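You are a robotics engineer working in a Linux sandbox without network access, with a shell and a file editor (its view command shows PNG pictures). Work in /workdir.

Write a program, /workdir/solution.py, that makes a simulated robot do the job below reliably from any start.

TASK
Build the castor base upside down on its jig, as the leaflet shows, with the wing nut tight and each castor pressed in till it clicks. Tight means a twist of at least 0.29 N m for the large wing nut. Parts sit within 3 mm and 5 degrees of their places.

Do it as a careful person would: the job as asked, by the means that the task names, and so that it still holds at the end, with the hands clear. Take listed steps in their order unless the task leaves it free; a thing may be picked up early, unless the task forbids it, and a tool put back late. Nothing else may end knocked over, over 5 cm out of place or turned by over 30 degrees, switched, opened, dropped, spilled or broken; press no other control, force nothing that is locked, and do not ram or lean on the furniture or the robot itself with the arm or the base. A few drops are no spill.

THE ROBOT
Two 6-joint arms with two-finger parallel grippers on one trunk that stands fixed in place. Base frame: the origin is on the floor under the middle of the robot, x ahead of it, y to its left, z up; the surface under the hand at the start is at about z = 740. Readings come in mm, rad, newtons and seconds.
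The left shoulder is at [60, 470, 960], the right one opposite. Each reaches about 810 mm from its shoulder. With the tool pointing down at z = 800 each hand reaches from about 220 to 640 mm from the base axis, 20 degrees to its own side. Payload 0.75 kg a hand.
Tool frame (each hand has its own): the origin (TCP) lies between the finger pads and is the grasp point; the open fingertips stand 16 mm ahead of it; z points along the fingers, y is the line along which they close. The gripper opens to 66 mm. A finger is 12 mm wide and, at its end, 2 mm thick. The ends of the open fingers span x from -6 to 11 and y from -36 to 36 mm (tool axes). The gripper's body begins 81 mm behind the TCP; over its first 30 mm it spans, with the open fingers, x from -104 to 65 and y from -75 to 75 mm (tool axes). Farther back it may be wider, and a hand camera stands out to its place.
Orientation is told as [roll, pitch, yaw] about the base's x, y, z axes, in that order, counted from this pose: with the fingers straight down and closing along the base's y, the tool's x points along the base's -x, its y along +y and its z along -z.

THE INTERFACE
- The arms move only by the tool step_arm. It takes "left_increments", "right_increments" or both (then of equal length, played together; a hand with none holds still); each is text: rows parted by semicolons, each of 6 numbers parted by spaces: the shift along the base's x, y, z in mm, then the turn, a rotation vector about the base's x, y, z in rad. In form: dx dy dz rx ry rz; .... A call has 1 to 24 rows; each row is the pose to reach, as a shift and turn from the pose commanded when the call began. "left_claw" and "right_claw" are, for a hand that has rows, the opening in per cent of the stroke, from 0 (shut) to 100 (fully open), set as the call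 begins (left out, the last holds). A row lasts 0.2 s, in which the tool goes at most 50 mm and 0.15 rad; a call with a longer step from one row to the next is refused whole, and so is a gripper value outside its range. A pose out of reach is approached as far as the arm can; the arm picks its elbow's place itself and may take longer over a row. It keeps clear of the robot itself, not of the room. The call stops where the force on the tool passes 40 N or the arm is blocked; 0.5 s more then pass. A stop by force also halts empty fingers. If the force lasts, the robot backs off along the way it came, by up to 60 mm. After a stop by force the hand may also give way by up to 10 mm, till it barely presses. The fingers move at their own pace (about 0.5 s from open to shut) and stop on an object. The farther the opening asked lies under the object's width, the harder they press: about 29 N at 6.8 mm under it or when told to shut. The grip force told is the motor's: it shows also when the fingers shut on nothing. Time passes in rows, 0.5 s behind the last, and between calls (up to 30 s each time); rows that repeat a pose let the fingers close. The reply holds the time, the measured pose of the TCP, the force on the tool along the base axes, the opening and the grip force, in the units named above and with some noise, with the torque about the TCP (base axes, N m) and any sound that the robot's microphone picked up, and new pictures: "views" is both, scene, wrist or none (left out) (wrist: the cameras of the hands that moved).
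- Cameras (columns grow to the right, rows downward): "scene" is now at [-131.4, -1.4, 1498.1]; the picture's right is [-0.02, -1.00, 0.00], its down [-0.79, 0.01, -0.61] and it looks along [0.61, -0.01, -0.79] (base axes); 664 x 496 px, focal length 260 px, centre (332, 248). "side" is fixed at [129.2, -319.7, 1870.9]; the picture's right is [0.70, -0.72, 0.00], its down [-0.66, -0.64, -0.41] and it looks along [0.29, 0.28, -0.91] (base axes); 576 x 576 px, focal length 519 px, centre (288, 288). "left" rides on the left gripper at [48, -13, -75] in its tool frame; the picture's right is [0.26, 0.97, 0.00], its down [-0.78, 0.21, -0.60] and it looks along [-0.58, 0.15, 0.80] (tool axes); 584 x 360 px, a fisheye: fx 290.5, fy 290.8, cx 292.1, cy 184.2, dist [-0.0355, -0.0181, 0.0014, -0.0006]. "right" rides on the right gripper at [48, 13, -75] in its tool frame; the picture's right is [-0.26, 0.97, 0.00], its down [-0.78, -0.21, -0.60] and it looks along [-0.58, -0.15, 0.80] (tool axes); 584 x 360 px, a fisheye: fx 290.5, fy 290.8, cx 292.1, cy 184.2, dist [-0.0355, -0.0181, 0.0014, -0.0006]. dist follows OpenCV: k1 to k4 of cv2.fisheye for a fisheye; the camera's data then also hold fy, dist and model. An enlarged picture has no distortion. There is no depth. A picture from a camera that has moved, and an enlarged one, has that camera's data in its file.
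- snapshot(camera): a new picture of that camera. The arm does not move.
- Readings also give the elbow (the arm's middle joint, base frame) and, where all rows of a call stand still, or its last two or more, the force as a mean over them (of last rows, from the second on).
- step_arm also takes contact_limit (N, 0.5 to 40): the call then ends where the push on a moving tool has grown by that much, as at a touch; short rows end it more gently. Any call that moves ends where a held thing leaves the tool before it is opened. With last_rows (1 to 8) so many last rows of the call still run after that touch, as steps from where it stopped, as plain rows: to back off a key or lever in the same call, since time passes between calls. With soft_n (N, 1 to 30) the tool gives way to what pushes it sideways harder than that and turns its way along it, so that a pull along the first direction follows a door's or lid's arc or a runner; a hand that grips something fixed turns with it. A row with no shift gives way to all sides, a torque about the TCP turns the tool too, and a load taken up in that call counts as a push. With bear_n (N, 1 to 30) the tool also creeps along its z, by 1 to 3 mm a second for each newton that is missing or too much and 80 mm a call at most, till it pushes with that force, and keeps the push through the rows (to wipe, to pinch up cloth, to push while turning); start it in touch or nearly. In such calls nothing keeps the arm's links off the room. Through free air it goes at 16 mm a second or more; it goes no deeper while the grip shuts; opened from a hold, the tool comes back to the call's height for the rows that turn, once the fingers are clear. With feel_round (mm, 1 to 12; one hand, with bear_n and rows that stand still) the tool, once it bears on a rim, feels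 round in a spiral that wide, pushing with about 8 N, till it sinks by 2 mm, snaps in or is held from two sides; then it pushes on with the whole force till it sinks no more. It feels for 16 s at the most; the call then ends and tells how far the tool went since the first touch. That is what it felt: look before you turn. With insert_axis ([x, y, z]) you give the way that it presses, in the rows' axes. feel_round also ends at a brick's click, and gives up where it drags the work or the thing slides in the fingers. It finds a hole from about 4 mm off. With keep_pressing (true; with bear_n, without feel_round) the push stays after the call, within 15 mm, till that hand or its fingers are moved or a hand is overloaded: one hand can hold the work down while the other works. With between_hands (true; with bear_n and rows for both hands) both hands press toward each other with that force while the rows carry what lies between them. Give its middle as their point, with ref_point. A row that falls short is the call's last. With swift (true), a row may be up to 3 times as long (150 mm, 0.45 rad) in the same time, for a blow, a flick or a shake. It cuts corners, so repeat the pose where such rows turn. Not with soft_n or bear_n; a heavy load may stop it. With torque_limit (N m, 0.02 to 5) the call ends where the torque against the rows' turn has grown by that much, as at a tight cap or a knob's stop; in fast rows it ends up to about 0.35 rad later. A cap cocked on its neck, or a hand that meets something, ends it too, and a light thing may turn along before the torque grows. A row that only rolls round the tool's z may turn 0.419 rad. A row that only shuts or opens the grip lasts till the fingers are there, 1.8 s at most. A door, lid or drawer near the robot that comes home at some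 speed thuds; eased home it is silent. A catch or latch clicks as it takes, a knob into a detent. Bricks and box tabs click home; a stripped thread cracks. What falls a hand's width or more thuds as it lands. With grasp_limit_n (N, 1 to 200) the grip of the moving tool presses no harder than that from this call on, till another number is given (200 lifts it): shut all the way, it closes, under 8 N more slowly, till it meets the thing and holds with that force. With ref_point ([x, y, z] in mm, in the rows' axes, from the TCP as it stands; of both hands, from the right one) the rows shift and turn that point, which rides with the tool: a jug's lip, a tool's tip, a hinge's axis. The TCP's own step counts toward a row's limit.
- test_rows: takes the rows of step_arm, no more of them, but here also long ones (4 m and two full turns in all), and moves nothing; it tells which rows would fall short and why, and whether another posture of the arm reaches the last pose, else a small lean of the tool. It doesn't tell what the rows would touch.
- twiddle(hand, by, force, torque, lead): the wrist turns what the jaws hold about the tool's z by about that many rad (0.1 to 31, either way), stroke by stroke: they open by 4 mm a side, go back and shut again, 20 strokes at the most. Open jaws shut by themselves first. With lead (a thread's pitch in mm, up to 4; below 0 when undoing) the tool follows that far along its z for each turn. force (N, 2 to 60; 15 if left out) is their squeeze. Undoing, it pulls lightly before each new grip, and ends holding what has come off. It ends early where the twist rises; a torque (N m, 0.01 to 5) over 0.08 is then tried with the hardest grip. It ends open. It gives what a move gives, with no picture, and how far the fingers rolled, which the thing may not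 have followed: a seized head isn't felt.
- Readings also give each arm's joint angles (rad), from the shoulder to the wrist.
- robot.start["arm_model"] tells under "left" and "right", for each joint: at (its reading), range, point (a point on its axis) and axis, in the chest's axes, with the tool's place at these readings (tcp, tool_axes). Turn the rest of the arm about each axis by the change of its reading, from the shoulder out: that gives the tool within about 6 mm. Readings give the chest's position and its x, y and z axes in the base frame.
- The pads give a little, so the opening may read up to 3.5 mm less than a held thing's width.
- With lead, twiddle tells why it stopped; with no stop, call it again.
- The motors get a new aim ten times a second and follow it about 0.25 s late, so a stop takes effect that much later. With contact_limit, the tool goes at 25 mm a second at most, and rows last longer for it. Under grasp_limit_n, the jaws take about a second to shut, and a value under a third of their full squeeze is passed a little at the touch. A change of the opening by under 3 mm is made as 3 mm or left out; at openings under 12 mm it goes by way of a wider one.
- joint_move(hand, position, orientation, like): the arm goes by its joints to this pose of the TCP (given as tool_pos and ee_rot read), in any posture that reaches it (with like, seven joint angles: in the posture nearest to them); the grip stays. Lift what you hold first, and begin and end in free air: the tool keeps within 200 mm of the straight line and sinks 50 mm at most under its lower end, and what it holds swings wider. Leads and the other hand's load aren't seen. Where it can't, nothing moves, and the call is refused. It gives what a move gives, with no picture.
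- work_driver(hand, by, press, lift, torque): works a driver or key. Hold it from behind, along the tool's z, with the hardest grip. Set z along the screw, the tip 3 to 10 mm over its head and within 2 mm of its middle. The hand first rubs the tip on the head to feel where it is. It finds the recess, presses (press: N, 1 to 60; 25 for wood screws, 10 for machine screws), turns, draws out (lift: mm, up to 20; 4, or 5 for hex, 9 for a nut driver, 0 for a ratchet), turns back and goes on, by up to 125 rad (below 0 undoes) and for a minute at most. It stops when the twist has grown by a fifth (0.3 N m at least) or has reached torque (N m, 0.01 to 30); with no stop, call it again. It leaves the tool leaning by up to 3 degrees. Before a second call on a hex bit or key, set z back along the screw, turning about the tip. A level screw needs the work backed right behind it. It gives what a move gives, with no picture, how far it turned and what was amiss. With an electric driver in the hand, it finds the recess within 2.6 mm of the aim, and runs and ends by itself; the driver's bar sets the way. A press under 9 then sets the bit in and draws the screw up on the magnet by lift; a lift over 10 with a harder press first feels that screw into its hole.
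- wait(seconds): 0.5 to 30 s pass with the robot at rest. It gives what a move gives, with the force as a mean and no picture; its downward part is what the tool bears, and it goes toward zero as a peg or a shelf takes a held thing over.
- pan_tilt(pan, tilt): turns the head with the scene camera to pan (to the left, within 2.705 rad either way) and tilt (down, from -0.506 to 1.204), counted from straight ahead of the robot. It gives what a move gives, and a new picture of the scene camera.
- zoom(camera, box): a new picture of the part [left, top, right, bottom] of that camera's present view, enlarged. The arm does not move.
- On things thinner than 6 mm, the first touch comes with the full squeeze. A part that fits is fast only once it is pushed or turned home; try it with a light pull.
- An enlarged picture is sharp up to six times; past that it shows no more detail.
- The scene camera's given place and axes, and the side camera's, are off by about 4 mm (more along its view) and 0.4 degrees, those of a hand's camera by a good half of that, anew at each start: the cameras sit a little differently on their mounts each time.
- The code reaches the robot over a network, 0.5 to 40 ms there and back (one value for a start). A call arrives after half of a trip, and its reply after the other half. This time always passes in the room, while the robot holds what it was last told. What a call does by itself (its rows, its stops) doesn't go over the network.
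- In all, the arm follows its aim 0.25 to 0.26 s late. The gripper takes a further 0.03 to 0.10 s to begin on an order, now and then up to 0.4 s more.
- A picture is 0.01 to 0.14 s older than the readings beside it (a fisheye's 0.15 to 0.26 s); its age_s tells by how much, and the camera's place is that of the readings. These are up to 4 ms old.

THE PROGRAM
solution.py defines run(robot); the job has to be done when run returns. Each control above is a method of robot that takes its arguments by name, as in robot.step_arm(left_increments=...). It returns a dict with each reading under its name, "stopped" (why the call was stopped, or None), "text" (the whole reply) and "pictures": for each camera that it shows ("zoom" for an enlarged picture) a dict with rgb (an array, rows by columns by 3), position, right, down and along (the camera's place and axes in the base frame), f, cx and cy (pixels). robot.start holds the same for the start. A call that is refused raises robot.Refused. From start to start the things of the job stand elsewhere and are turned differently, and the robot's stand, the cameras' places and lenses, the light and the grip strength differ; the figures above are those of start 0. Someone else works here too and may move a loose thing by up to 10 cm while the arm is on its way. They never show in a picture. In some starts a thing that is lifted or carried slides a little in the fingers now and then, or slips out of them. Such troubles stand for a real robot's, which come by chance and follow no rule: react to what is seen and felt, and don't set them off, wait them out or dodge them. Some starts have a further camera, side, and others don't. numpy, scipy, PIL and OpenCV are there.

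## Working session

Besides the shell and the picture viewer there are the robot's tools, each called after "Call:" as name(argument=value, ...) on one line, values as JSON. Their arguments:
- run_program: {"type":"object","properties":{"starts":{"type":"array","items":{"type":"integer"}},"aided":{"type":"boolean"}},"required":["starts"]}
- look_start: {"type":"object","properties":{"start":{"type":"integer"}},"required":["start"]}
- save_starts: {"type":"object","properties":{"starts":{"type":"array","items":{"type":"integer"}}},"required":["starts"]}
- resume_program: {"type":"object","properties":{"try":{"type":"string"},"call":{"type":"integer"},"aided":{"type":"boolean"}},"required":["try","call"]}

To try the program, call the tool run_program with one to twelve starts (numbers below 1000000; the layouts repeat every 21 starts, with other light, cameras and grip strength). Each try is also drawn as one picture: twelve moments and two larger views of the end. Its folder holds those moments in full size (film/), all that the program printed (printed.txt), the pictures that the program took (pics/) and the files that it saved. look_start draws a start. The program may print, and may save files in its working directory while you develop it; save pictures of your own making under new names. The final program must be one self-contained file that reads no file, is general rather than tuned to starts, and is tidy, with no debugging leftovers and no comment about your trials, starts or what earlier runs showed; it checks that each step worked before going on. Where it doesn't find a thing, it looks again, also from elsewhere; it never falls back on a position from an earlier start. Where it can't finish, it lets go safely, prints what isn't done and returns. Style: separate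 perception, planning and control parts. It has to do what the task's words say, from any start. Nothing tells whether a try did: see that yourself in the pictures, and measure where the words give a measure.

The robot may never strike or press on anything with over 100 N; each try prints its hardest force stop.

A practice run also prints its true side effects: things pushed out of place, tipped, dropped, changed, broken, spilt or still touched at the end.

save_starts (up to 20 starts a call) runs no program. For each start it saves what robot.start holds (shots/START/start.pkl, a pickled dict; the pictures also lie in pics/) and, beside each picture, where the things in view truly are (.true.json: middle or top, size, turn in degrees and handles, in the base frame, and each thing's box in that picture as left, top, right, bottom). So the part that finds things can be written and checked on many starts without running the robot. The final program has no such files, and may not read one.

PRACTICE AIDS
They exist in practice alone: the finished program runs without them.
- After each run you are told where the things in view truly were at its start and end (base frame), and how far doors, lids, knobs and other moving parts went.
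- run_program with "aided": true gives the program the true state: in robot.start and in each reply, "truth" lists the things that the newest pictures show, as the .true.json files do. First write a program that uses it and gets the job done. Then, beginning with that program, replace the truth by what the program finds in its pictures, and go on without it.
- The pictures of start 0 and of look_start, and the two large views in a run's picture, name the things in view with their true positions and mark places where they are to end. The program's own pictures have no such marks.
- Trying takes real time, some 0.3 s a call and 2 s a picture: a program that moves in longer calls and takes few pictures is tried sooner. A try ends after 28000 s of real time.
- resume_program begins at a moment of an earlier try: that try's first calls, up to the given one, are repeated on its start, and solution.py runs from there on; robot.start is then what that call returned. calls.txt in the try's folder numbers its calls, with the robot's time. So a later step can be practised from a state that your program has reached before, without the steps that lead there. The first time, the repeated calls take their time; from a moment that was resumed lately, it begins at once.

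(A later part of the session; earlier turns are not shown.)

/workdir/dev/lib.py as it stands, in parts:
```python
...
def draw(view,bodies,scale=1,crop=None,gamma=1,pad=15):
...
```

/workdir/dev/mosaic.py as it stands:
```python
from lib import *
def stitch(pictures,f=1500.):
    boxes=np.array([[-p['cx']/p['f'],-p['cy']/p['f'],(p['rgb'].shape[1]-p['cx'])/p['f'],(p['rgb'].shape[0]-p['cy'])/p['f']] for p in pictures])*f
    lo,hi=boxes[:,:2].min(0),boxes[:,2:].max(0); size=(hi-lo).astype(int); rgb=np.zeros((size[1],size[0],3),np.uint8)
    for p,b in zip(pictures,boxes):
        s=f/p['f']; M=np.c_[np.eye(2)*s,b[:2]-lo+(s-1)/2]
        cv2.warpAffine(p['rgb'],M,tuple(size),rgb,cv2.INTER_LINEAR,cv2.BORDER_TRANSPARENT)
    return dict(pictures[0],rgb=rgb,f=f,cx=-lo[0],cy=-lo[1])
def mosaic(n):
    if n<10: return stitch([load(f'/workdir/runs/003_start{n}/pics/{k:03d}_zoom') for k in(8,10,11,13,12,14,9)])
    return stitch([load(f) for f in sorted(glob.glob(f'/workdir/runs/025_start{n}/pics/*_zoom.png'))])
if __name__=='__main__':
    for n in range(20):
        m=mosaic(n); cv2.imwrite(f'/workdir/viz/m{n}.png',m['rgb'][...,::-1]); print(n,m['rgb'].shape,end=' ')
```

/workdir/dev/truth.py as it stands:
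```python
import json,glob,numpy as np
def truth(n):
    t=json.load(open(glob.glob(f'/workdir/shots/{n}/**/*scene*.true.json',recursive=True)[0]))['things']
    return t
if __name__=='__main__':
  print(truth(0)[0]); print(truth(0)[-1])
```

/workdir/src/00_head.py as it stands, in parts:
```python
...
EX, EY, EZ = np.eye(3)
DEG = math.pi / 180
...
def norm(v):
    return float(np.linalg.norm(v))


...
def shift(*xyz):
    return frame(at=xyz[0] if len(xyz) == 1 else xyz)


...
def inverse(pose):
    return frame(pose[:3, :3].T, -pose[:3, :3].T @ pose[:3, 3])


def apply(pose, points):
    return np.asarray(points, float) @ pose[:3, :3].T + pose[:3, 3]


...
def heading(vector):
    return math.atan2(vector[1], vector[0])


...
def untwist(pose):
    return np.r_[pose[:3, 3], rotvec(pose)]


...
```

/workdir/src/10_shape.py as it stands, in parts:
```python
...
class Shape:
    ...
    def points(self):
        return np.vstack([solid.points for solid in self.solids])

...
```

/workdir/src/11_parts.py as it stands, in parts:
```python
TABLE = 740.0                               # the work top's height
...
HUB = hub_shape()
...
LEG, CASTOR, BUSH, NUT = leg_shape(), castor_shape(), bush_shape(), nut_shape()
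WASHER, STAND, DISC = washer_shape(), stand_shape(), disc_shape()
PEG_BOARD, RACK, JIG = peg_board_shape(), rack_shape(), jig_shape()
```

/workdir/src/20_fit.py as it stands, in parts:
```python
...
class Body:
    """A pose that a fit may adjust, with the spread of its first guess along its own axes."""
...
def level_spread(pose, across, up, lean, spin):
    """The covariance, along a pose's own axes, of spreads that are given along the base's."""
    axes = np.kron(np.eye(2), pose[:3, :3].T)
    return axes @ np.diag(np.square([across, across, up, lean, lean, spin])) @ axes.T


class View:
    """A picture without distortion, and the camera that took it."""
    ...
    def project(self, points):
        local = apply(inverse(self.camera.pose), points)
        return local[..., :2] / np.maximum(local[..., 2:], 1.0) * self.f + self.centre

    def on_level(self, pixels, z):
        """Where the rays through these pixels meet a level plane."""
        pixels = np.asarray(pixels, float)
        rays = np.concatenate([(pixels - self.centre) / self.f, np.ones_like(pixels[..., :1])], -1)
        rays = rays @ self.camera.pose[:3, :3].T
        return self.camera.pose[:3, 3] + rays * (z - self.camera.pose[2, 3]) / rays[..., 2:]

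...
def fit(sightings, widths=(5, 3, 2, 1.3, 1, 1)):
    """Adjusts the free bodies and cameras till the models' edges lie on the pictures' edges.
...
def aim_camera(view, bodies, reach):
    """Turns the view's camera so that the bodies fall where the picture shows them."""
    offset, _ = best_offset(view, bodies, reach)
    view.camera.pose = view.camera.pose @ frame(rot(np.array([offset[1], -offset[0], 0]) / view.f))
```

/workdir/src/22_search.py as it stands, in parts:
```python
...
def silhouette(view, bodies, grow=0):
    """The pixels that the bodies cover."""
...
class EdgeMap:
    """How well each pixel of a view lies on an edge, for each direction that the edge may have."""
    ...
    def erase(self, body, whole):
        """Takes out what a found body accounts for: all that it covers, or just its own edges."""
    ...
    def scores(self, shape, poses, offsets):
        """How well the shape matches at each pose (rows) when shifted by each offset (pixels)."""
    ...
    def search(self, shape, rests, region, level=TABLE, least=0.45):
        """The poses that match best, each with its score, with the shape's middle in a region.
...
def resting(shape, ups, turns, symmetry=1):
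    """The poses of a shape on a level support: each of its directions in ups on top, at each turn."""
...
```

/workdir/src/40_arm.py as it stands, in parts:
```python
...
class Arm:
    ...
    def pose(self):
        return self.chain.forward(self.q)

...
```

View /workdir/viz/m0.png

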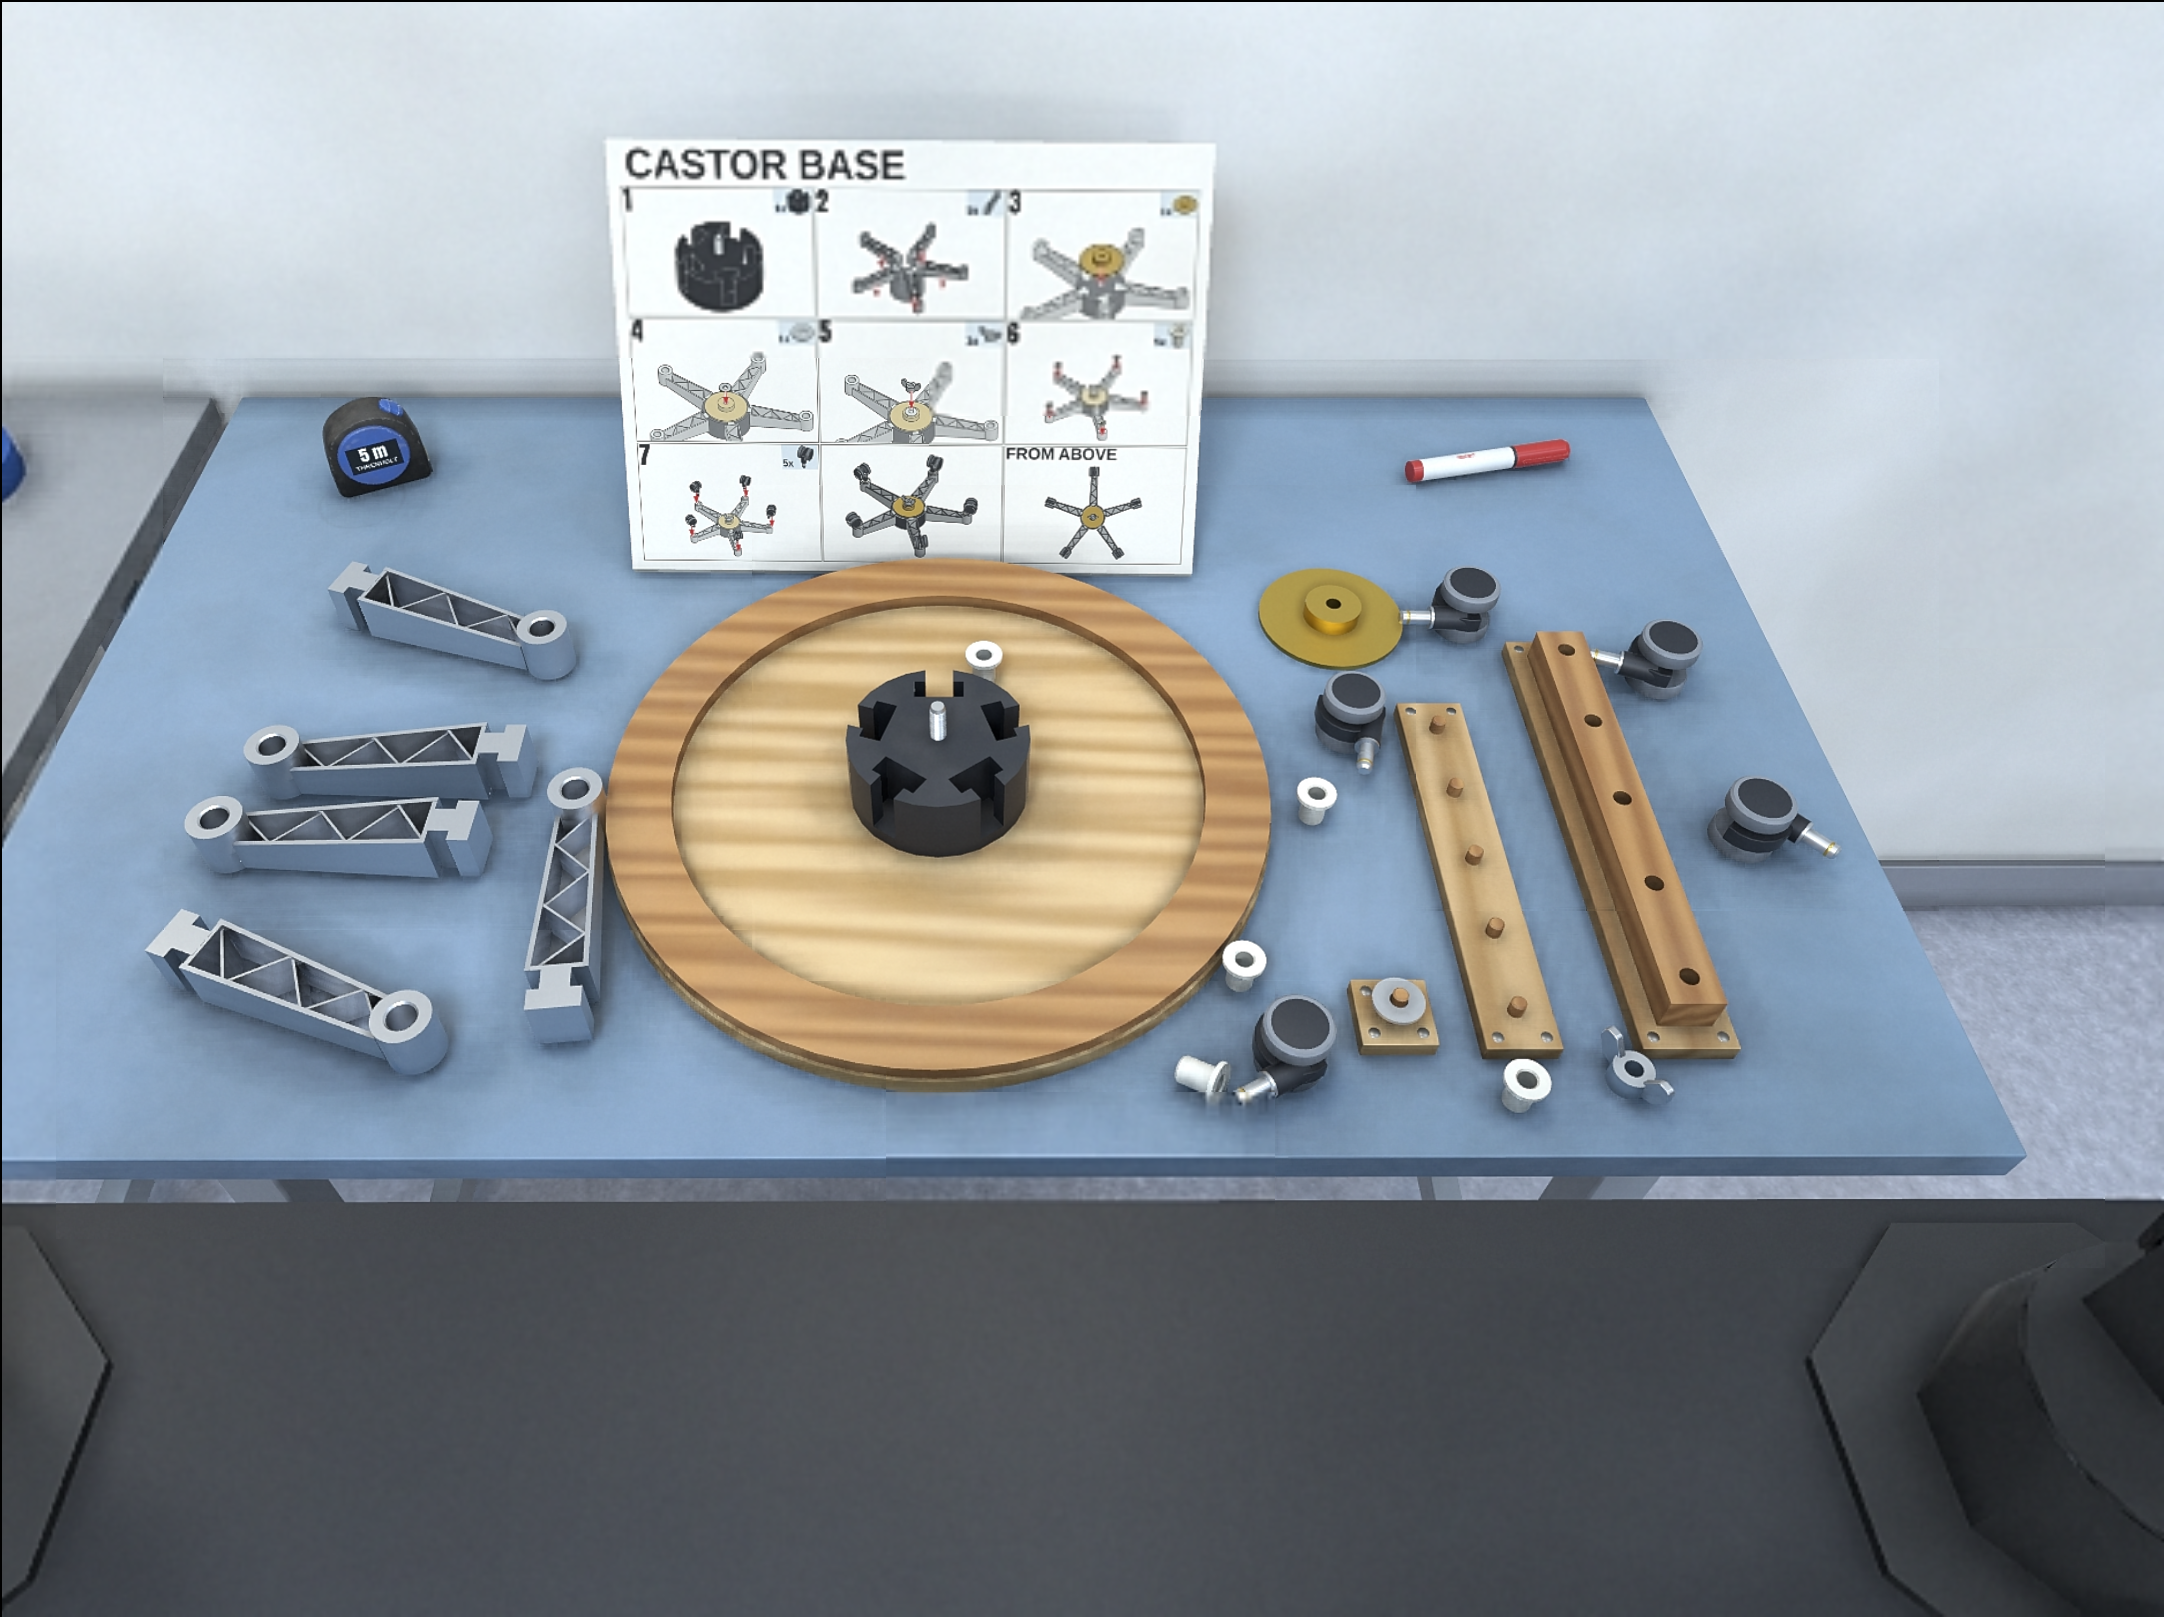

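View /workdir/viz/m12.png

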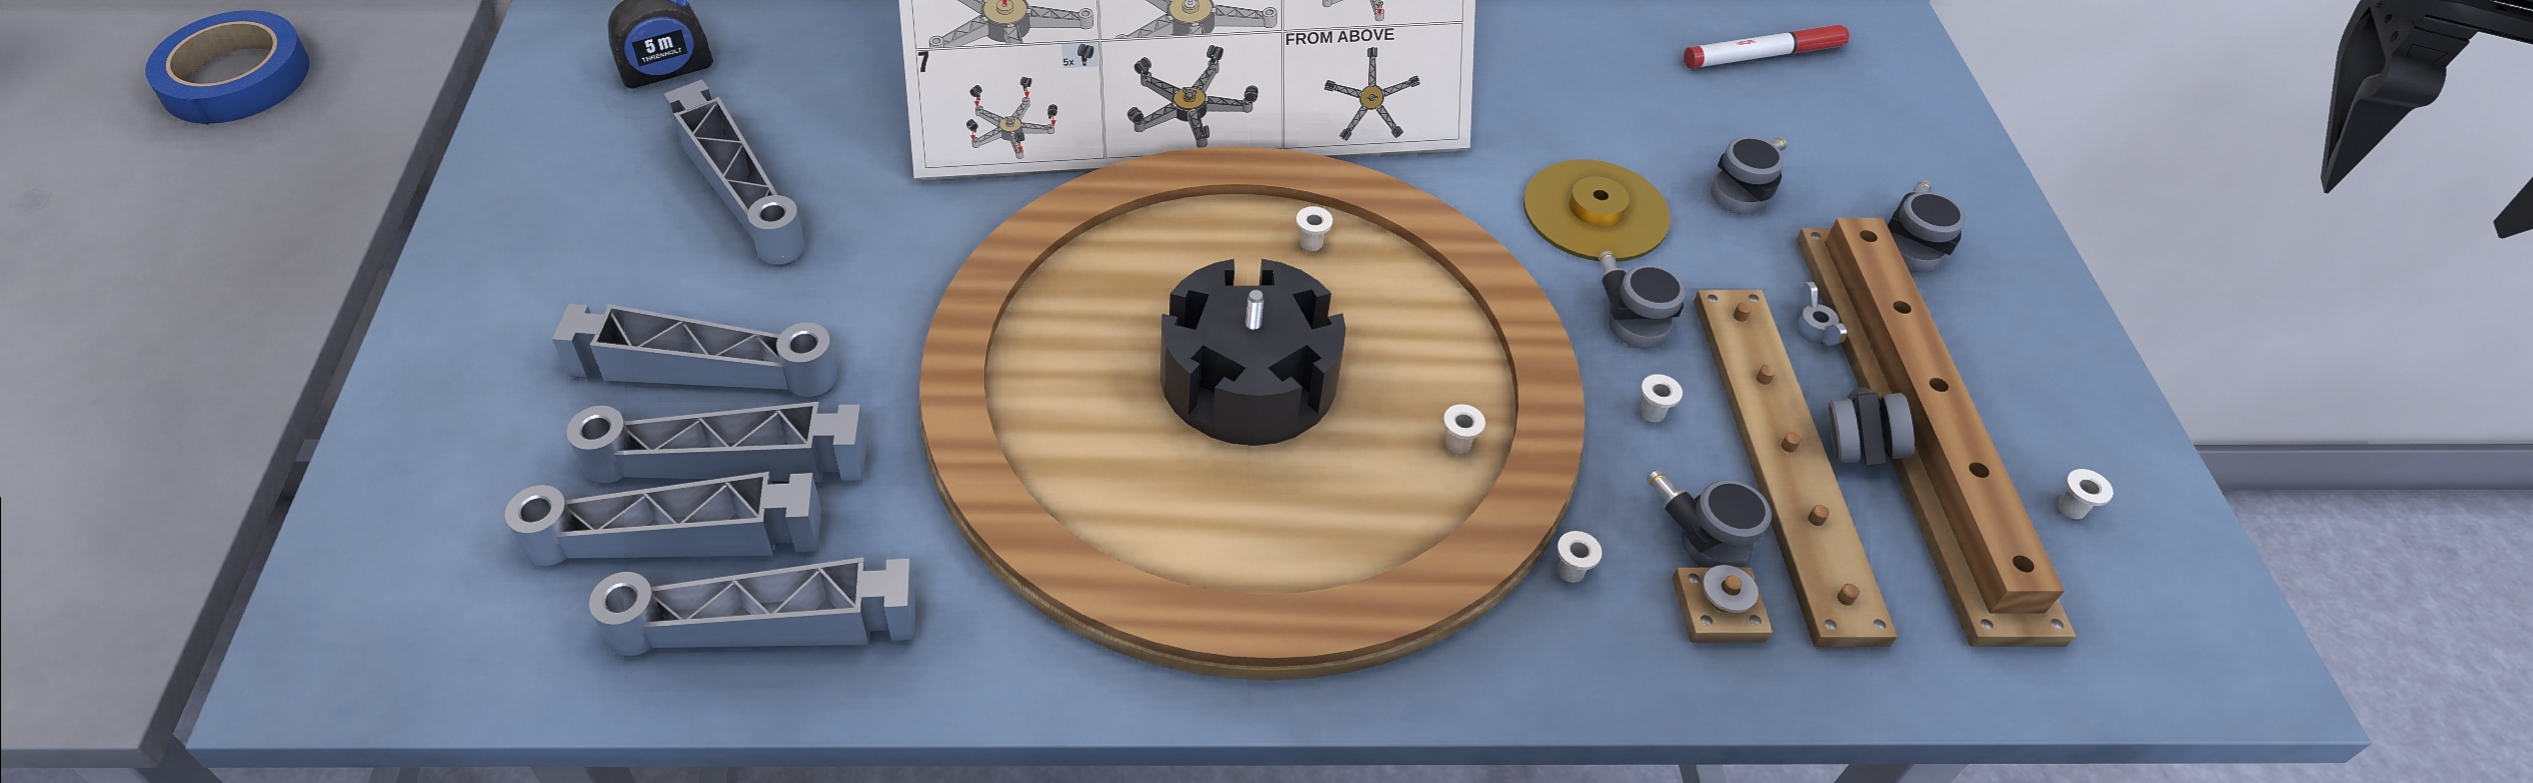

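```bash
cd /workdir; cat > src/21_relief.py <<'EOF'


class Relief:
    """The heights of what stands on the work top, on a grid."""

    CELL, CORNER, SIZE = 2.0, np.array([60.0, -900.0]), (480, 900)

    def __init__(self, bodies=(), ground=None):
        self.height = np.full(self.SIZE, TABLE, np.float32) if ground is None else ground.copy()
        for body in bodies:
            for solid in body.shape.solids:
                self.add(solid, body.pose)

    @classmethod
    def cells(cls, points):
        """The rows and columns under some points."""
        cells = np.clip((points[..., :2] - cls.CORNER) / cls.CELL + 0.5, 0, np.array(cls.SIZE) - 1)
        return cells[..., 0].astype(int), cells[..., 1].astype(int)

    @classmethod
    def grid(cls):
        """The middle of each cell, on the work top."""
        places = np.moveaxis(np.indices(cls.SIZE), 0, -1) * cls.CELL + cls.CORNER
        return np.dstack([places, np.full(cls.SIZE, TABLE)])

    def add(self, solid, pose):
        rows, columns = self.cells(apply(pose, solid.points))
        box = np.s_[rows.min():rows.max() + 1, columns.min():columns.max() + 1]
        places = np.moveaxis(np.mgrid[box], 0, -1) * self.CELL + self.CORNER
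        normals = solid.planes[:, :3] @ pose[:3, :3].T
        room = normals @ pose[:3, 3] - solid.planes[:, 3] - places @ normals[:, :2].T
        upward = normals[:, 2] >= 0
        top = (room[..., upward] / np.maximum(normals[upward, 2], 1e-6)).min(-1)
        bottom = (room[..., ~upward] / np.minimum(normals[~upward, 2], -1e-6)).max(-1)
        np.maximum(self.height[box], np.where(top >= bottom, top, 0), out=self.height[box])

    def widened(self, margin):
        """The heights with everything wider by a margin, or narrower by a negative one."""
        size = 2 * round(abs(margin) / self.CELL) + 1
        offsets = np.indices((size, size)) - size // 2
        disk = (np.hypot(*offsets) <= size // 2 + 0.3).astype(np.uint8)
        return (cv2.dilate if margin > 0 else cv2.erode)(self.height, disk)
EOF
cat > dev/d2.py <<'EOF'
from mosaic import *
from truth import truth
np.set_printoptions(precision=1,suppress=True,linewidth=170)
def region_of(v,xs,ys,z):
    m=np.zeros(v.size[::-1],np.uint8); cv2.fillConvexPoly(m,cv2.convexHull(v.project(np.array([(x,y,z) for x in xs for y in ys])).astype(np.int32)),1); return m>0
for n in map(int,sys.argv[1:]):
    t0=time.time(); v=View(mosaic(n)); E=EdgeMap(v,4)
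    w=np.array([x for x in truth(n) if 'washer' in x['name']][0]['centre'])+[170,265,0]
    hub=Body(shift(w[0],w[1],740),None,HUB); v.camera=Body(v.told,[4,4,6,.007,.007,.007]); aim_camera(v,[hub],30); fit([(v,[hub])],(8,5,3,2,1.3,1,1))
    print(n,w[:2],'hub',round(hub.support,2),untwist(inverse(v.told)@v.camera.pose)*[1,1,1,57,57,57],end=' ')
    R=region_of(v,hub.pose[0,3]+np.array([-260,200]),hub.pose[1,3]+np.array([-560,-220]),752); F=[]
    for name,S,rests in(('rack',RACK,resting(RACK,[EZ],120,2)),('pegs',PEG_BOARD,resting(PEG_BOARD,[EZ],120,2)),('stand',STAND,resting(STAND,[EZ],8,4))):
        t=time.time(); c=E.search(S,rests,R); b=Body(c[0][1],level_spread(c[0][1],5,.3,.002,.1),S); fit([(v,[b])],(8,5,3,2,1.3,1,1)); E.erase(b,False); F.append(b)
    v.camera.spread=np.diag(np.square([4,4,6,.007,.007,.007])); fit([(v,[hub]+F)],(3,2,1.3,1,1))
    for b in F: print(b.pose[:2,3]-hub.pose[:2,3],round(heading(b.pose[:,0])/DEG,1),round(b.support,2),end=' ')
    print('%.1f'%(time.time()-t0))
EOF
cd dev; python3 d2.py 0 1 2 3 4 5 6 7 8 9 & python3 d2.py 10 11 12 13 14 15 16 17 18 19 > /tmp/o2; wait; cat /tmp/o2
```

```text
0 [500.  15.] hub 0.81 [ 2.5  1.8 -3.5  0.2  0.3  0.1] [ -25.7 -436.4] 0.3 0.35 [ -60.5 -335.6] 0.2 0.75 [-170.9 -266. ] 0.0 0.77 1.9
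1 [500. -85.] hub 0.81 [-2.4 -2.  -1.7 -0.   0.2 -0.1] [ -30.1 -431.3] -0.0 0.74 [ -60.5 -335.8] -0.0 0.81 [-170.7 -265.6] 0.0 0.76 1.7
2 [500. -35.] hub 0.81 [ -1.    0.5 -12.4  -0.4   0.3   0.1] [ -24.8 -429.6] 179.9 0.83 [ -55.2 -334.7] -0.0 0.81 [-165.6 -264.9] -0.0 0.74 1.7
3 [550. -35.] hub 0.81 [-0.1 -1.1 -7.6  0.2 -0.   0.1] [ -30.1 -431.3] 180.0 0.78 [ -60.4 -335.9] 179.9 0.81 [-170.7 -265.6] -0.1 0.64 1.7
4 [550. -35.] hub 0.8 [ 0.9  0.7 -5.6  0.1  0.1  0.4] [ -22.4 -431.3] -179.8 0.63 [ -63.  -335.9] -179.8 0.67 [-171.2 -265.9] -0.0 0.72 1.6
5 [550.  15.] hub 0.8 [ 0.3 -0.  -4.9  0.3  0.4 -0.2] [ -38.2 -428.7] 0.1 0.79 [ -68.2 -333.7] 0.2 0.78 [-178.1 -264.1] 0.2 0.74 1.6
6 [500.  15.] hub 0.81 [-0.6 -4.7  0.4  0.1 -0.   0. ] [ -31.2 -431. ] -0.2 0.68 [ -68.3 -335.6] -0.3 0.81 [-178.1 -264.9] -0.2 0.77 1.6
7 [500. -85.] hub 0.81 [-4.7  1.3  5.1 -0.   0.1 -0.2] [ -30.4 -431.2] -0.1 0.82 [ -60.6 -335.8] 179.9 0.72 [-171.  -265.5] 0.1 0.75 1.7
8 [500.  15.] hub 0.81 [  0.8  -2.1 -10.6   0.1  -0.1  -0.1] [ -29.4 -431.4] 0.1 0.79 [ -60. -336.] 0.1 0.72 [-170.4 -266. ] 0.0 0.77 1.5
9 [500.  15.] hub 0.81 [-3.   0.4 -4.6 -0.5 -0.2  0. ] [ -29.5 -431.3] 0.1 0.78 [ -60.5 -335.9] 0.1 0.7 [-170.5 -265.9] 0.1 0.74 1.6
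10 [500. -85.] hub 0.81 [-0.1  2.4 -9.7 -0.4  0.1 -0.1] [ -28.  -429.9] -0.2 0.76 [ -58.4 -334.6] -0.2 0.76 [-168.8 -264.4] 0.1 0.75 1.4
11 [ 500. -135.] hub 0.81 [  0.2   1.6 -18.6   0.3   0.2   0.4] [ -30.5 -429.1] -179.8 0.74 [ -58.  -334.4] -0.2 0.74 [-168.4 -264.3] 0.0 0.76 1.2
12 [500. -85.] hub 0.82 [-1.2 -0.5 -6.2  0.2 -0.2  0.2] [ -30.3 -431.3] -0.1 0.76 [ -60.6 -335.9] -0.1 0.81 [-170.9 -265.5] 0.1 0.75 1.2
13 [550.  15.] hub 0.8 [ 1.3 -1.1  1.5  0.3 -0.4 -0.1] [ -28.1 -433.1] -0.2 0.68 [ -65.7 -336.9] -0.2 0.81 [-176.1 -265.9] -0.1 0.73 1.2
14 [500. -85.] hub 0.81 [ -3.8   3.4 -14.2   0.1  -0.1   0. ] [ -25.5 -430.9] 0.2 0.82 [ -55.9 -335.8] 0.3 0.76 [-166.  -266.3] 0.3 0.75 1.2
15 [500.  15.] hub 0.81 [-1.   1.7 -1.5  0.5  0.  -0.2] [ -29.6 -431.3] 0.0 0.82 [ -52.7 -335.8] 0.1 0.66 [-170.6 -265.8] 0.0 0.76 1.2
16 [500. -35.] hub 0.81 [ 2.7 -1.7  5.3 -0.2 -0.1 -0.1] [ -30.7 -431.2] 179.9 0.83 [ -60.9 -335.8] 179.9 0.7 [-171.2 -265.4] -0.1 0.75 1.2
17 [500. -85.] hub 0.81 [-2.3 -1.4 -8.2 -0.2  0.3 -0.2] [ -33.3 -431. ] 0.2 0.7 [ -60.7 -335.8] -0.1 0.81 [-171.1 -265.5] 0.1 0.76 1.2
18 [550. -35.] hub 0.8 [ 1.6 -1.   2.3 -0.  -0.1  0.1] [ -29.8 -431.5] 179.9 0.77 [ -60.6 -335.9] 179.9 0.81 [-171.  -265.6] 0.0 0.73 1.2
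19 [500.  15.] hub 0.82 [ 0.4 -0.1 -5.  -0.1  0.1 -0.2] [ -29.9 -431.3] 0.0 0.81 [ -60.4 -335.8] 0.0 0.73 [-170.7 -265.7] -0.0 0.76 1.2
```

```bash
cd /workdir; cat > dev/d3.py <<'EOF'
from mosaic import *
from truth import truth
np.set_printoptions(precision=1,suppress=True,linewidth=170)
def region_of(v,xs,ys,z):
    m=np.zeros(v.size[::-1],np.uint8); cv2.fillConvexPoly(m,cv2.convexHull(v.project(np.array([(x,y,z) for x in xs for y in ys])).astype(np.int32)),1); return m>0
def refine(v,S,pose,spread,starts=((0,0),(0,5),(0,-5))):
    best=None; c=v.camera.pose; d=apply(inverse(c),pose[:3,3])[2]
    for s in starts:
        p=shift(v.on_level(v.project(pose[:3,3])+s,pose[2,3])-pose[:3,3])@pose
        b=Body(p,level_spread(p,*spread),S); fit([(v,[b])],(4,3,2,1.3,1,1))
        if best is None or b.support>best.support: best=b
    return best
for n in map(int,sys.argv[1:]):
    t0=time.time(); v=View(mosaic(n)); E=EdgeMap(v,4)
    w=np.array([x for x in truth(n) if 'washer' in x['name']][0]['centre'])+[170,265,0]
    hub=Body(shift(w[0],w[1],740),None,HUB); v.camera=Body(v.told,[4,4,6,.007,.007,.007]); aim_camera(v,[hub],30); fit([(v,[hub])],(8,5,3,2,1.3,1,1)); v.camera.spread=None
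    R=region_of(v,hub.pose[0,3]+np.array([-260,200]),hub.pose[1,3]+np.array([-560,-220]),752); F=[]
    E.erase(hub,False); E.layers[:,silhouette(v,[hub],3)]=NEUTRAL
    for name,S,rests in(('rack',RACK,resting(RACK,[EZ],120,2)),('pegs',PEG_BOARD,resting(PEG_BOARD,[EZ],120,2)),('stand',STAND,resting(STAND,[EZ],8,4))):
        c=E.search(S,rests,R); b=refine(v,S,c[0][1],(5,.3,.002,.1),[(0,k) for k in(0,6,-6,12,-12)]); E.erase(b,False); F.append(b)
    print(n,*[f'{b.pose[0,3]-hub.pose[0,3]:.0f}:{b.support:.2f}' for b in F])
    R=region_of(v,(230,830),(-720,560),752); found=[]
    for name,S,count,rests in(('leg',LEG,5,resting(LEG,[EZ],60)),('disc',DISC,1,resting(DISC,[EZ],1)),('castor',CASTOR,5,resting(CASTOR,[EY,-EY],24)),('washer',WASHER,1,resting(WASHER,[EZ],1)),('bush',BUSH,5,np.r_[resting(BUSH,[EZ,-EZ],1),resting(BUSH,[(1,0,.2)],16)]),('nut',NUT,1,resting(NUT,[EZ],12,2))):
        t=time.time(); c=E.search(S,rests,R); out=[]
        for s,p in c[:count*3+6]:
            s2=E.scores(S,p[None],np.zeros((1,2),int))[0,0]
            if s2<s-.1: continue
            b=refine(v,S,p,(5,3,.03,.2),[(0,0)] if S is not LEG else ((0,0),(0,5),(0,-5))); m=silhouette(v,[b]); col=np.median(v.rgb[m],0)
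            out.append(f'{s:.2f}/{b.support:.2f}')
            if sum(x.shape is S for x in found)<count and b.support>.55: found.append(b); E.erase(b,True); out[-1]+='*'
            if len(out)>count+1: break
        print('  ',name,*out,'%.1f'%(time.time()-t))
    cv2.imwrite(f'/workdir/viz/d{n}.png',draw(v,found,crop=True)[...,::-1])
EOF
cd dev; python3 d3.py 0 1 2 3 4 & python3 d3.py 11 12 16 19 13 > /tmp/o2; wait; cat /tmp/o2
```

```text
0 -30:0.82 -60:0.82 -171:0.76
   leg 0.92/0.78* 0.91/0.76* 0.88/0.73* 0.86/0.76* 0.84/0.79* 0.74/0.27 0.69/0.25 0.8
   disc 0.91/0.82* 0.63/0.22 0.60/0.25 0.2
   castor 0.92/0.65* 0.91/0.66* 0.91/0.69* 0.89/0.65* 0.88/0.64* 0.75/0.26 0.8
   washer 0.96/0.52 0.96/0.52 0.92/0.57* 0.2
   bush 0.96/0.43 0.96/0.74* 0.94/0.38 0.92/0.65* 0.90/0.71* 0.89/0.71* 0.88/0.24 0.4
   nut 0.96/0.48 0.90/0.31 0.85/0.28 0.3
1 -30:0.74 -60:0.81 -171:0.76
   leg 0.94/0.77* 0.93/0.79* 0.93/0.77* 0.88/0.76* 0.86/0.79* 0.71/0.27 0.8
   disc 0.87/0.81* 0.62/0.22 0.60/0.32 0.2
   castor 0.93/0.68* 0.93/0.56* 0.92/0.71* 0.84/0.71* 0.81/0.61* 0.77/0.29 0.75/0.29 0.6
   washer 0.98/0.51 0.95/0.52 0.91/0.55* 0.2
   bush 0.97/0.71* 0.97/0.55* 0.91/0.35 0.89/0.42 0.89/0.32 0.89/0.32 0.88/0.33 0.3
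   nut 0.86/0.69* 0.86/0.32 0.86/0.39 0.3
2 -30:0.83 -60:0.81 -171:0.75
   leg 0.93/0.77* 0.92/0.77* 0.90/0.77* 0.88/0.73* 0.80/0.75* 0.71/0.27 0.69/0.24 0.8
   disc 0.83/0.69* 0.62/0.24 0.62/0.24 0.2
   castor 0.85/0.71* 0.85/0.68* 0.85/0.66* 0.83/0.59* 0.76/0.26 0.74/0.65* 0.74/0.27 0.6
   washer 0.98/0.49 0.98/0.51 0.98/0.54 0.2
   bush 0.95/0.70* 0.95/0.70* 0.94/0.55* 0.94/0.67* 0.93/0.36 0.93/0.67* 0.89/0.36 0.3
   nut 0.87/0.52 0.84/0.31 0.83/0.40 0.2
3 -30:0.78 -60:0.81 -171:0.64
   leg 0.95/0.77* 0.94/0.80* 0.86/0.71* 0.70/0.30 0.68/0.27 0.65/0.27 0.64/0.26 0.8
   disc 0.90/0.82* 0.61/0.33 0.60/0.25 0.2
   castor 0.96/0.73* 0.94/0.67* 0.92/0.68* 0.84/0.53 0.84/0.62* 0.82/0.59* 0.75/0.27 0.6
   washer 0.98/0.40 0.98/0.44 0.98/0.46 0.2
   bush 0.95/0.69* 0.94/0.67* 0.93/0.50 0.92/0.68* 0.91/0.62* 0.90/0.38 0.89/0.30 0.3
   nut 0.88/0.53 0.86/0.37 0.86/0.31 0.3
4 -30:0.40 -61:0.74 -171:0.71
   leg 0.92/0.74* 0.92/0.76* 0.92/0.73* 0.91/0.75* 0.90/0.76* 0.63/0.25 0.61/0.22 0.8
   disc 0.91/0.80* 0.63/0.31 0.61/0.34 0.2
   castor 0.91/0.66* 0.87/0.56* 0.86/0.67* 0.85/0.63* 0.82/0.63* 0.75/0.29 0.70/0.30 0.6
   washer 0.97/0.50 0.97/0.54 0.96/0.52 0.2
   bush 0.94/0.70* 0.94/0.30 0.91/0.69* 0.89/0.67* 0.88/0.29 0.88/0.68* 0.88/0.31 0.3
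   nut 0.87/0.67* 0.82/0.28 0.82/0.30 0.2
11 -30:0.82 -60:0.74 -171:0.76
   leg 0.93/0.78* 0.93/0.77* 0.91/0.74* 0.87/0.81* 0.86/0.80* 0.67/0.23 0.66/0.25 0.8
   disc 0.77/0.65* 0.64/0.23 0.64/0.36 0.2
   castor 0.90/0.69* 0.89/0.68* 0.85/0.72* 0.77/0.74* 0.77/0.28 0.76/0.32 0.75/0.31 0.9
   washer 0.98/0.46 0.97/0.51 0.97/0.52 0.2
   bush 0.95/0.53 0.94/0.71* 0.94/0.71* 0.94/0.36 0.93/0.69* 0.91/0.59* 0.89/0.28 0.4
   nut 0.96/0.41 0.87/0.31 0.87/0.27 0.3
12 -30:0.76 -60:0.81 -171:0.75
   leg 0.91/0.78* 0.90/0.77* 0.88/0.78* 0.85/0.76* 0.74/0.49 0.68/0.26 0.64/0.20 0.8
   disc 0.90/0.80* 0.60/0.25 0.60/0.18 0.2
   castor 0.91/0.67* 0.88/0.69* 0.83/0.62* 0.81/0.66* 0.78/0.32 0.76/0.30 0.76/0.32 0.6
   washer 0.98/0.48 0.98/0.46 0.97/0.49 0.2
   bush 0.95/0.46 0.95/0.68* 0.95/0.69* 0.93/0.32 0.93/0.69* 0.93/0.66* 0.92/0.69* 0.3
   nut 0.95/0.42 0.85/0.26 0.85/0.31 0.3
16 -30:0.83 -61:0.70 -171:0.76
   leg 0.96/0.80* 0.89/0.73* 0.88/0.77* 0.85/0.71* 0.83/0.79* 0.68/0.28 0.8
   disc 0.86/0.72* 0.60/0.23 0.60/0.22 0.2
   castor 0.92/0.66* 0.89/0.66* 0.88/0.71* 0.86/0.68* 0.74/0.32 0.74/0.29 0.73/0.31 0.6
   washer 0.98/0.52 0.98/0.48 0.97/0.58* 0.2
   bush 0.95/0.72* 0.95/0.35 0.95/0.54 0.94/0.70* 0.94/0.70* 0.93/0.68* 0.90/0.33 0.4
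   nut 0.95/0.49 0.87/0.31 0.84/0.38 0.3
19 -30:0.81 -60:0.73 -171:0.76
   leg 0.94/0.78* 0.93/0.79* 0.92/0.76* 0.90/0.79* 0.86/0.76* 0.8
   disc 0.92/0.83* 0.63/0.24 0.62/0.28 0.2
   castor 0.91/0.70* 0.91/0.68* 0.91/0.69* 0.90/0.72* 0.79/0.27 0.76/0.29 0.75/0.36 0.6
   washer 0.97/0.49 0.96/0.51 0.95/0.45 0.2
   bush 0.96/0.38 0.94/0.69* 0.94/0.36 0.93/0.64* 0.90/0.41 0.89/0.34 0.89/0.71* 0.3
   nut 0.94/0.44 0.87/0.32 0.85/0.37 0.3
13 -30:0.83 -60:0.81 -171:0.73
   leg 0.92/0.75* 0.92/0.77* 0.90/0.76* 0.88/0.76* 0.82/0.76* 0.8
   disc 0.90/0.78* 0.63/0.24 0.58/0.37 0.2
   castor 0.95/0.73* 0.94/0.70* 0.92/0.67* 0.88/0.67* 0.85/0.58* 0.73/0.34 0.73/0.27 0.6
   washer 0.96/0.61* 0.96/0.55 0.96/0.56 0.2
   bush 0.95/0.68* 0.95/0.71* 0.94/0.72* 0.92/0.68* 0.91/0.40 0.89/0.33 0.87/0.36 0.3
   nut 0.84/0.28 0.83/0.28 0.81/0.29 0.2
```

```bash
cd /workdir/viz; python3 - <<'EOF'
import cv2,numpy as np
ims=[cv2.imread(f'd{n}.png') for n in (3,13,4)]
ims=[cv2.resize(i,None,fx=1500/i.shape[1],fy=1500/i.shape[1],interpolation=cv2.INTER_AREA) for i in ims]
m=cv2.imread('m3.png'); m=cv2.resize(m,None,fx=1500/m.shape[1],fy=1500/m.shape[1],interpolation=cv2.INTER_AREA)[200:850]
cv2.imwrite('a.png',np.vstack([m]+ims[1:]))
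EOF
```

```text
(no output)
```

View /workdir/viz/a.png

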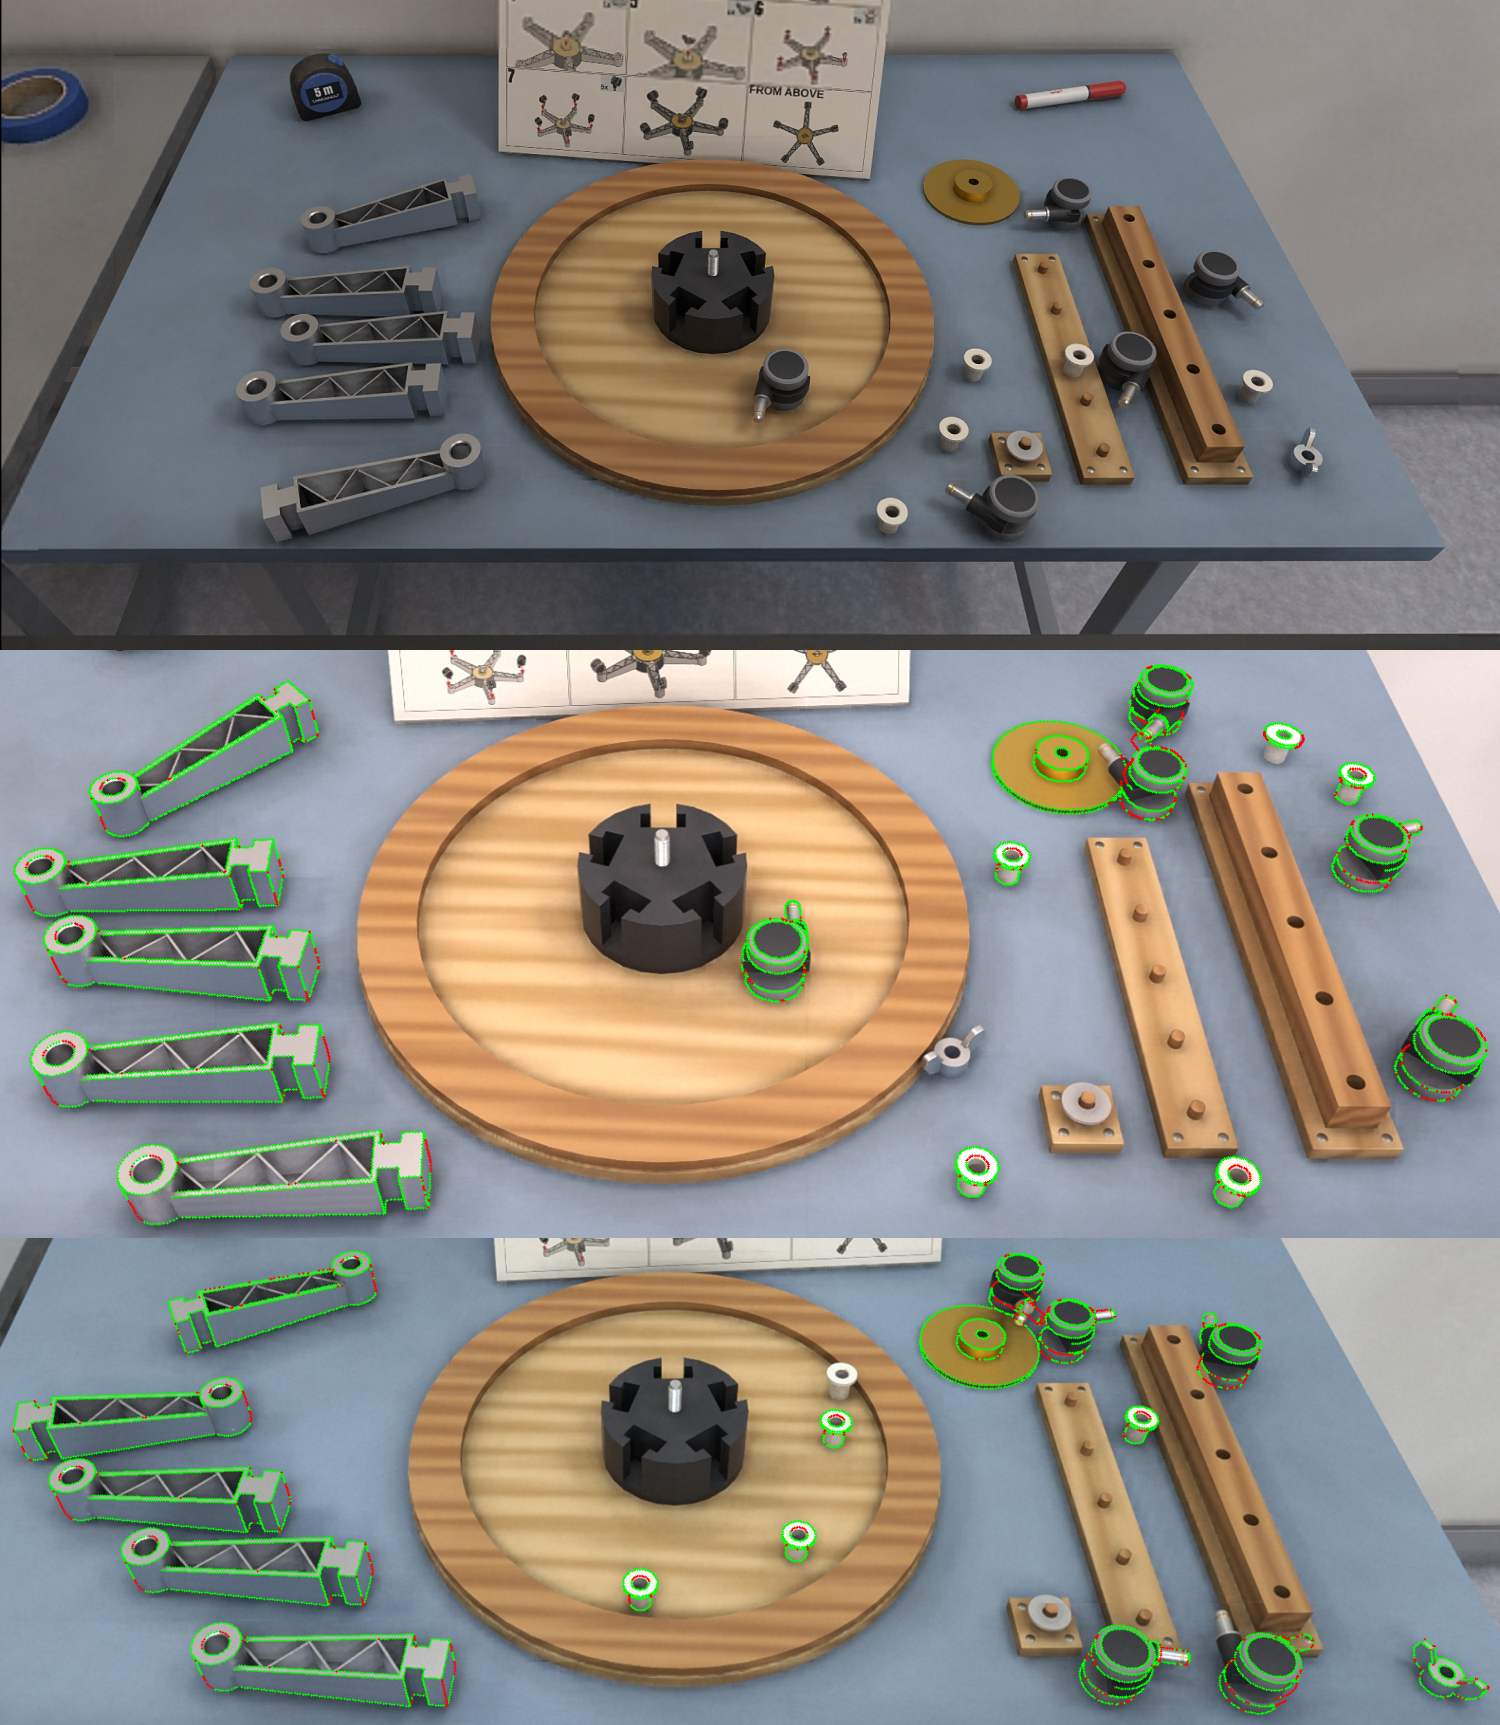

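```bash
cd /workdir; cat > dev/d4.py <<'EOF'
from mosaic import *
from truth import truth
out=[]
for n in range(20):
    v=View(mosaic(n)); w=np.array([x for x in truth(n) if 'washer' in x['name']][0]['centre'])+[170,265,0]
    log=np.log(cv2.GaussianBlur(v.rgb.astype(np.float32),(0,0),2)+10)
    a=np.linspace(0,6.28,60); P=np.vstack([np.c_[w[0]+r*np.cos(a),w[1]+r*np.sin(a),740+0*a] for r in(240,270,300)]); P=P[(P[:,0]>300)&(P[:,0]<w[0]+150)]
    px=v.project(P).astype(int); ref=np.median(log[px[:,1],px[:,0]],0); d=log-ref; light=d.mean(2); tint=np.linalg.norm(d-light[...,None],axis=2); sat=norm(ref-ref.mean())
    print(n,np.exp(ref).round(),round(sat,2),end='; ')
    im=np.dstack([np.clip(tint/sat*255,0,255),np.clip(-light*255,0,255),np.clip(light*500,0,255)]).astype(np.uint8)
    y0,y1=v.project(np.array([[850,0,740.],[220,0,740]]))[:,1].astype(int); im=im[max(y0,0):y1]; out.append(cv2.resize(im,(640,200),interpolation=cv2.INTER_AREA))
out.append(out[0]*0)
cv2.imwrite('/workdir/viz/a.png',np.vstack([np.hstack(out[i:i+3]) for i in range(0,21,3)])[...,::-1])
EOF
cd dev; python3 d4.py
```

```text
0 [141. 164. 188.] 0.21; 1 [128. 140. 149.] 0.11; 2 [133. 150. 173.] 0.18; 3 [109. 118. 125.] 0.1; 4 [142. 160. 178.] 0.16; 5 [118. 130. 149.] 0.16; 6 [135. 142. 156.] 0.1; 7 [137. 147. 162.] 0.12; 8 [120. 133. 144.] 0.13; 9 [117. 122. 136.] 0.11; 10 [113. 129. 143.] 0.17; 11 [116. 124. 141.] 0.15; 12 [119. 129. 156.] 0.2; 13 [166. 173. 189.] 0.09; 14 [148. 163. 184.] 0.16; 15 [123. 131. 146.] 0.12; 16 [133. 146. 167.] 0.16; 17 [163. 175. 195.] 0.13; 18 [131. 144. 161.] 0.15; 19 [119. 127. 138.] 0.1; 
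```

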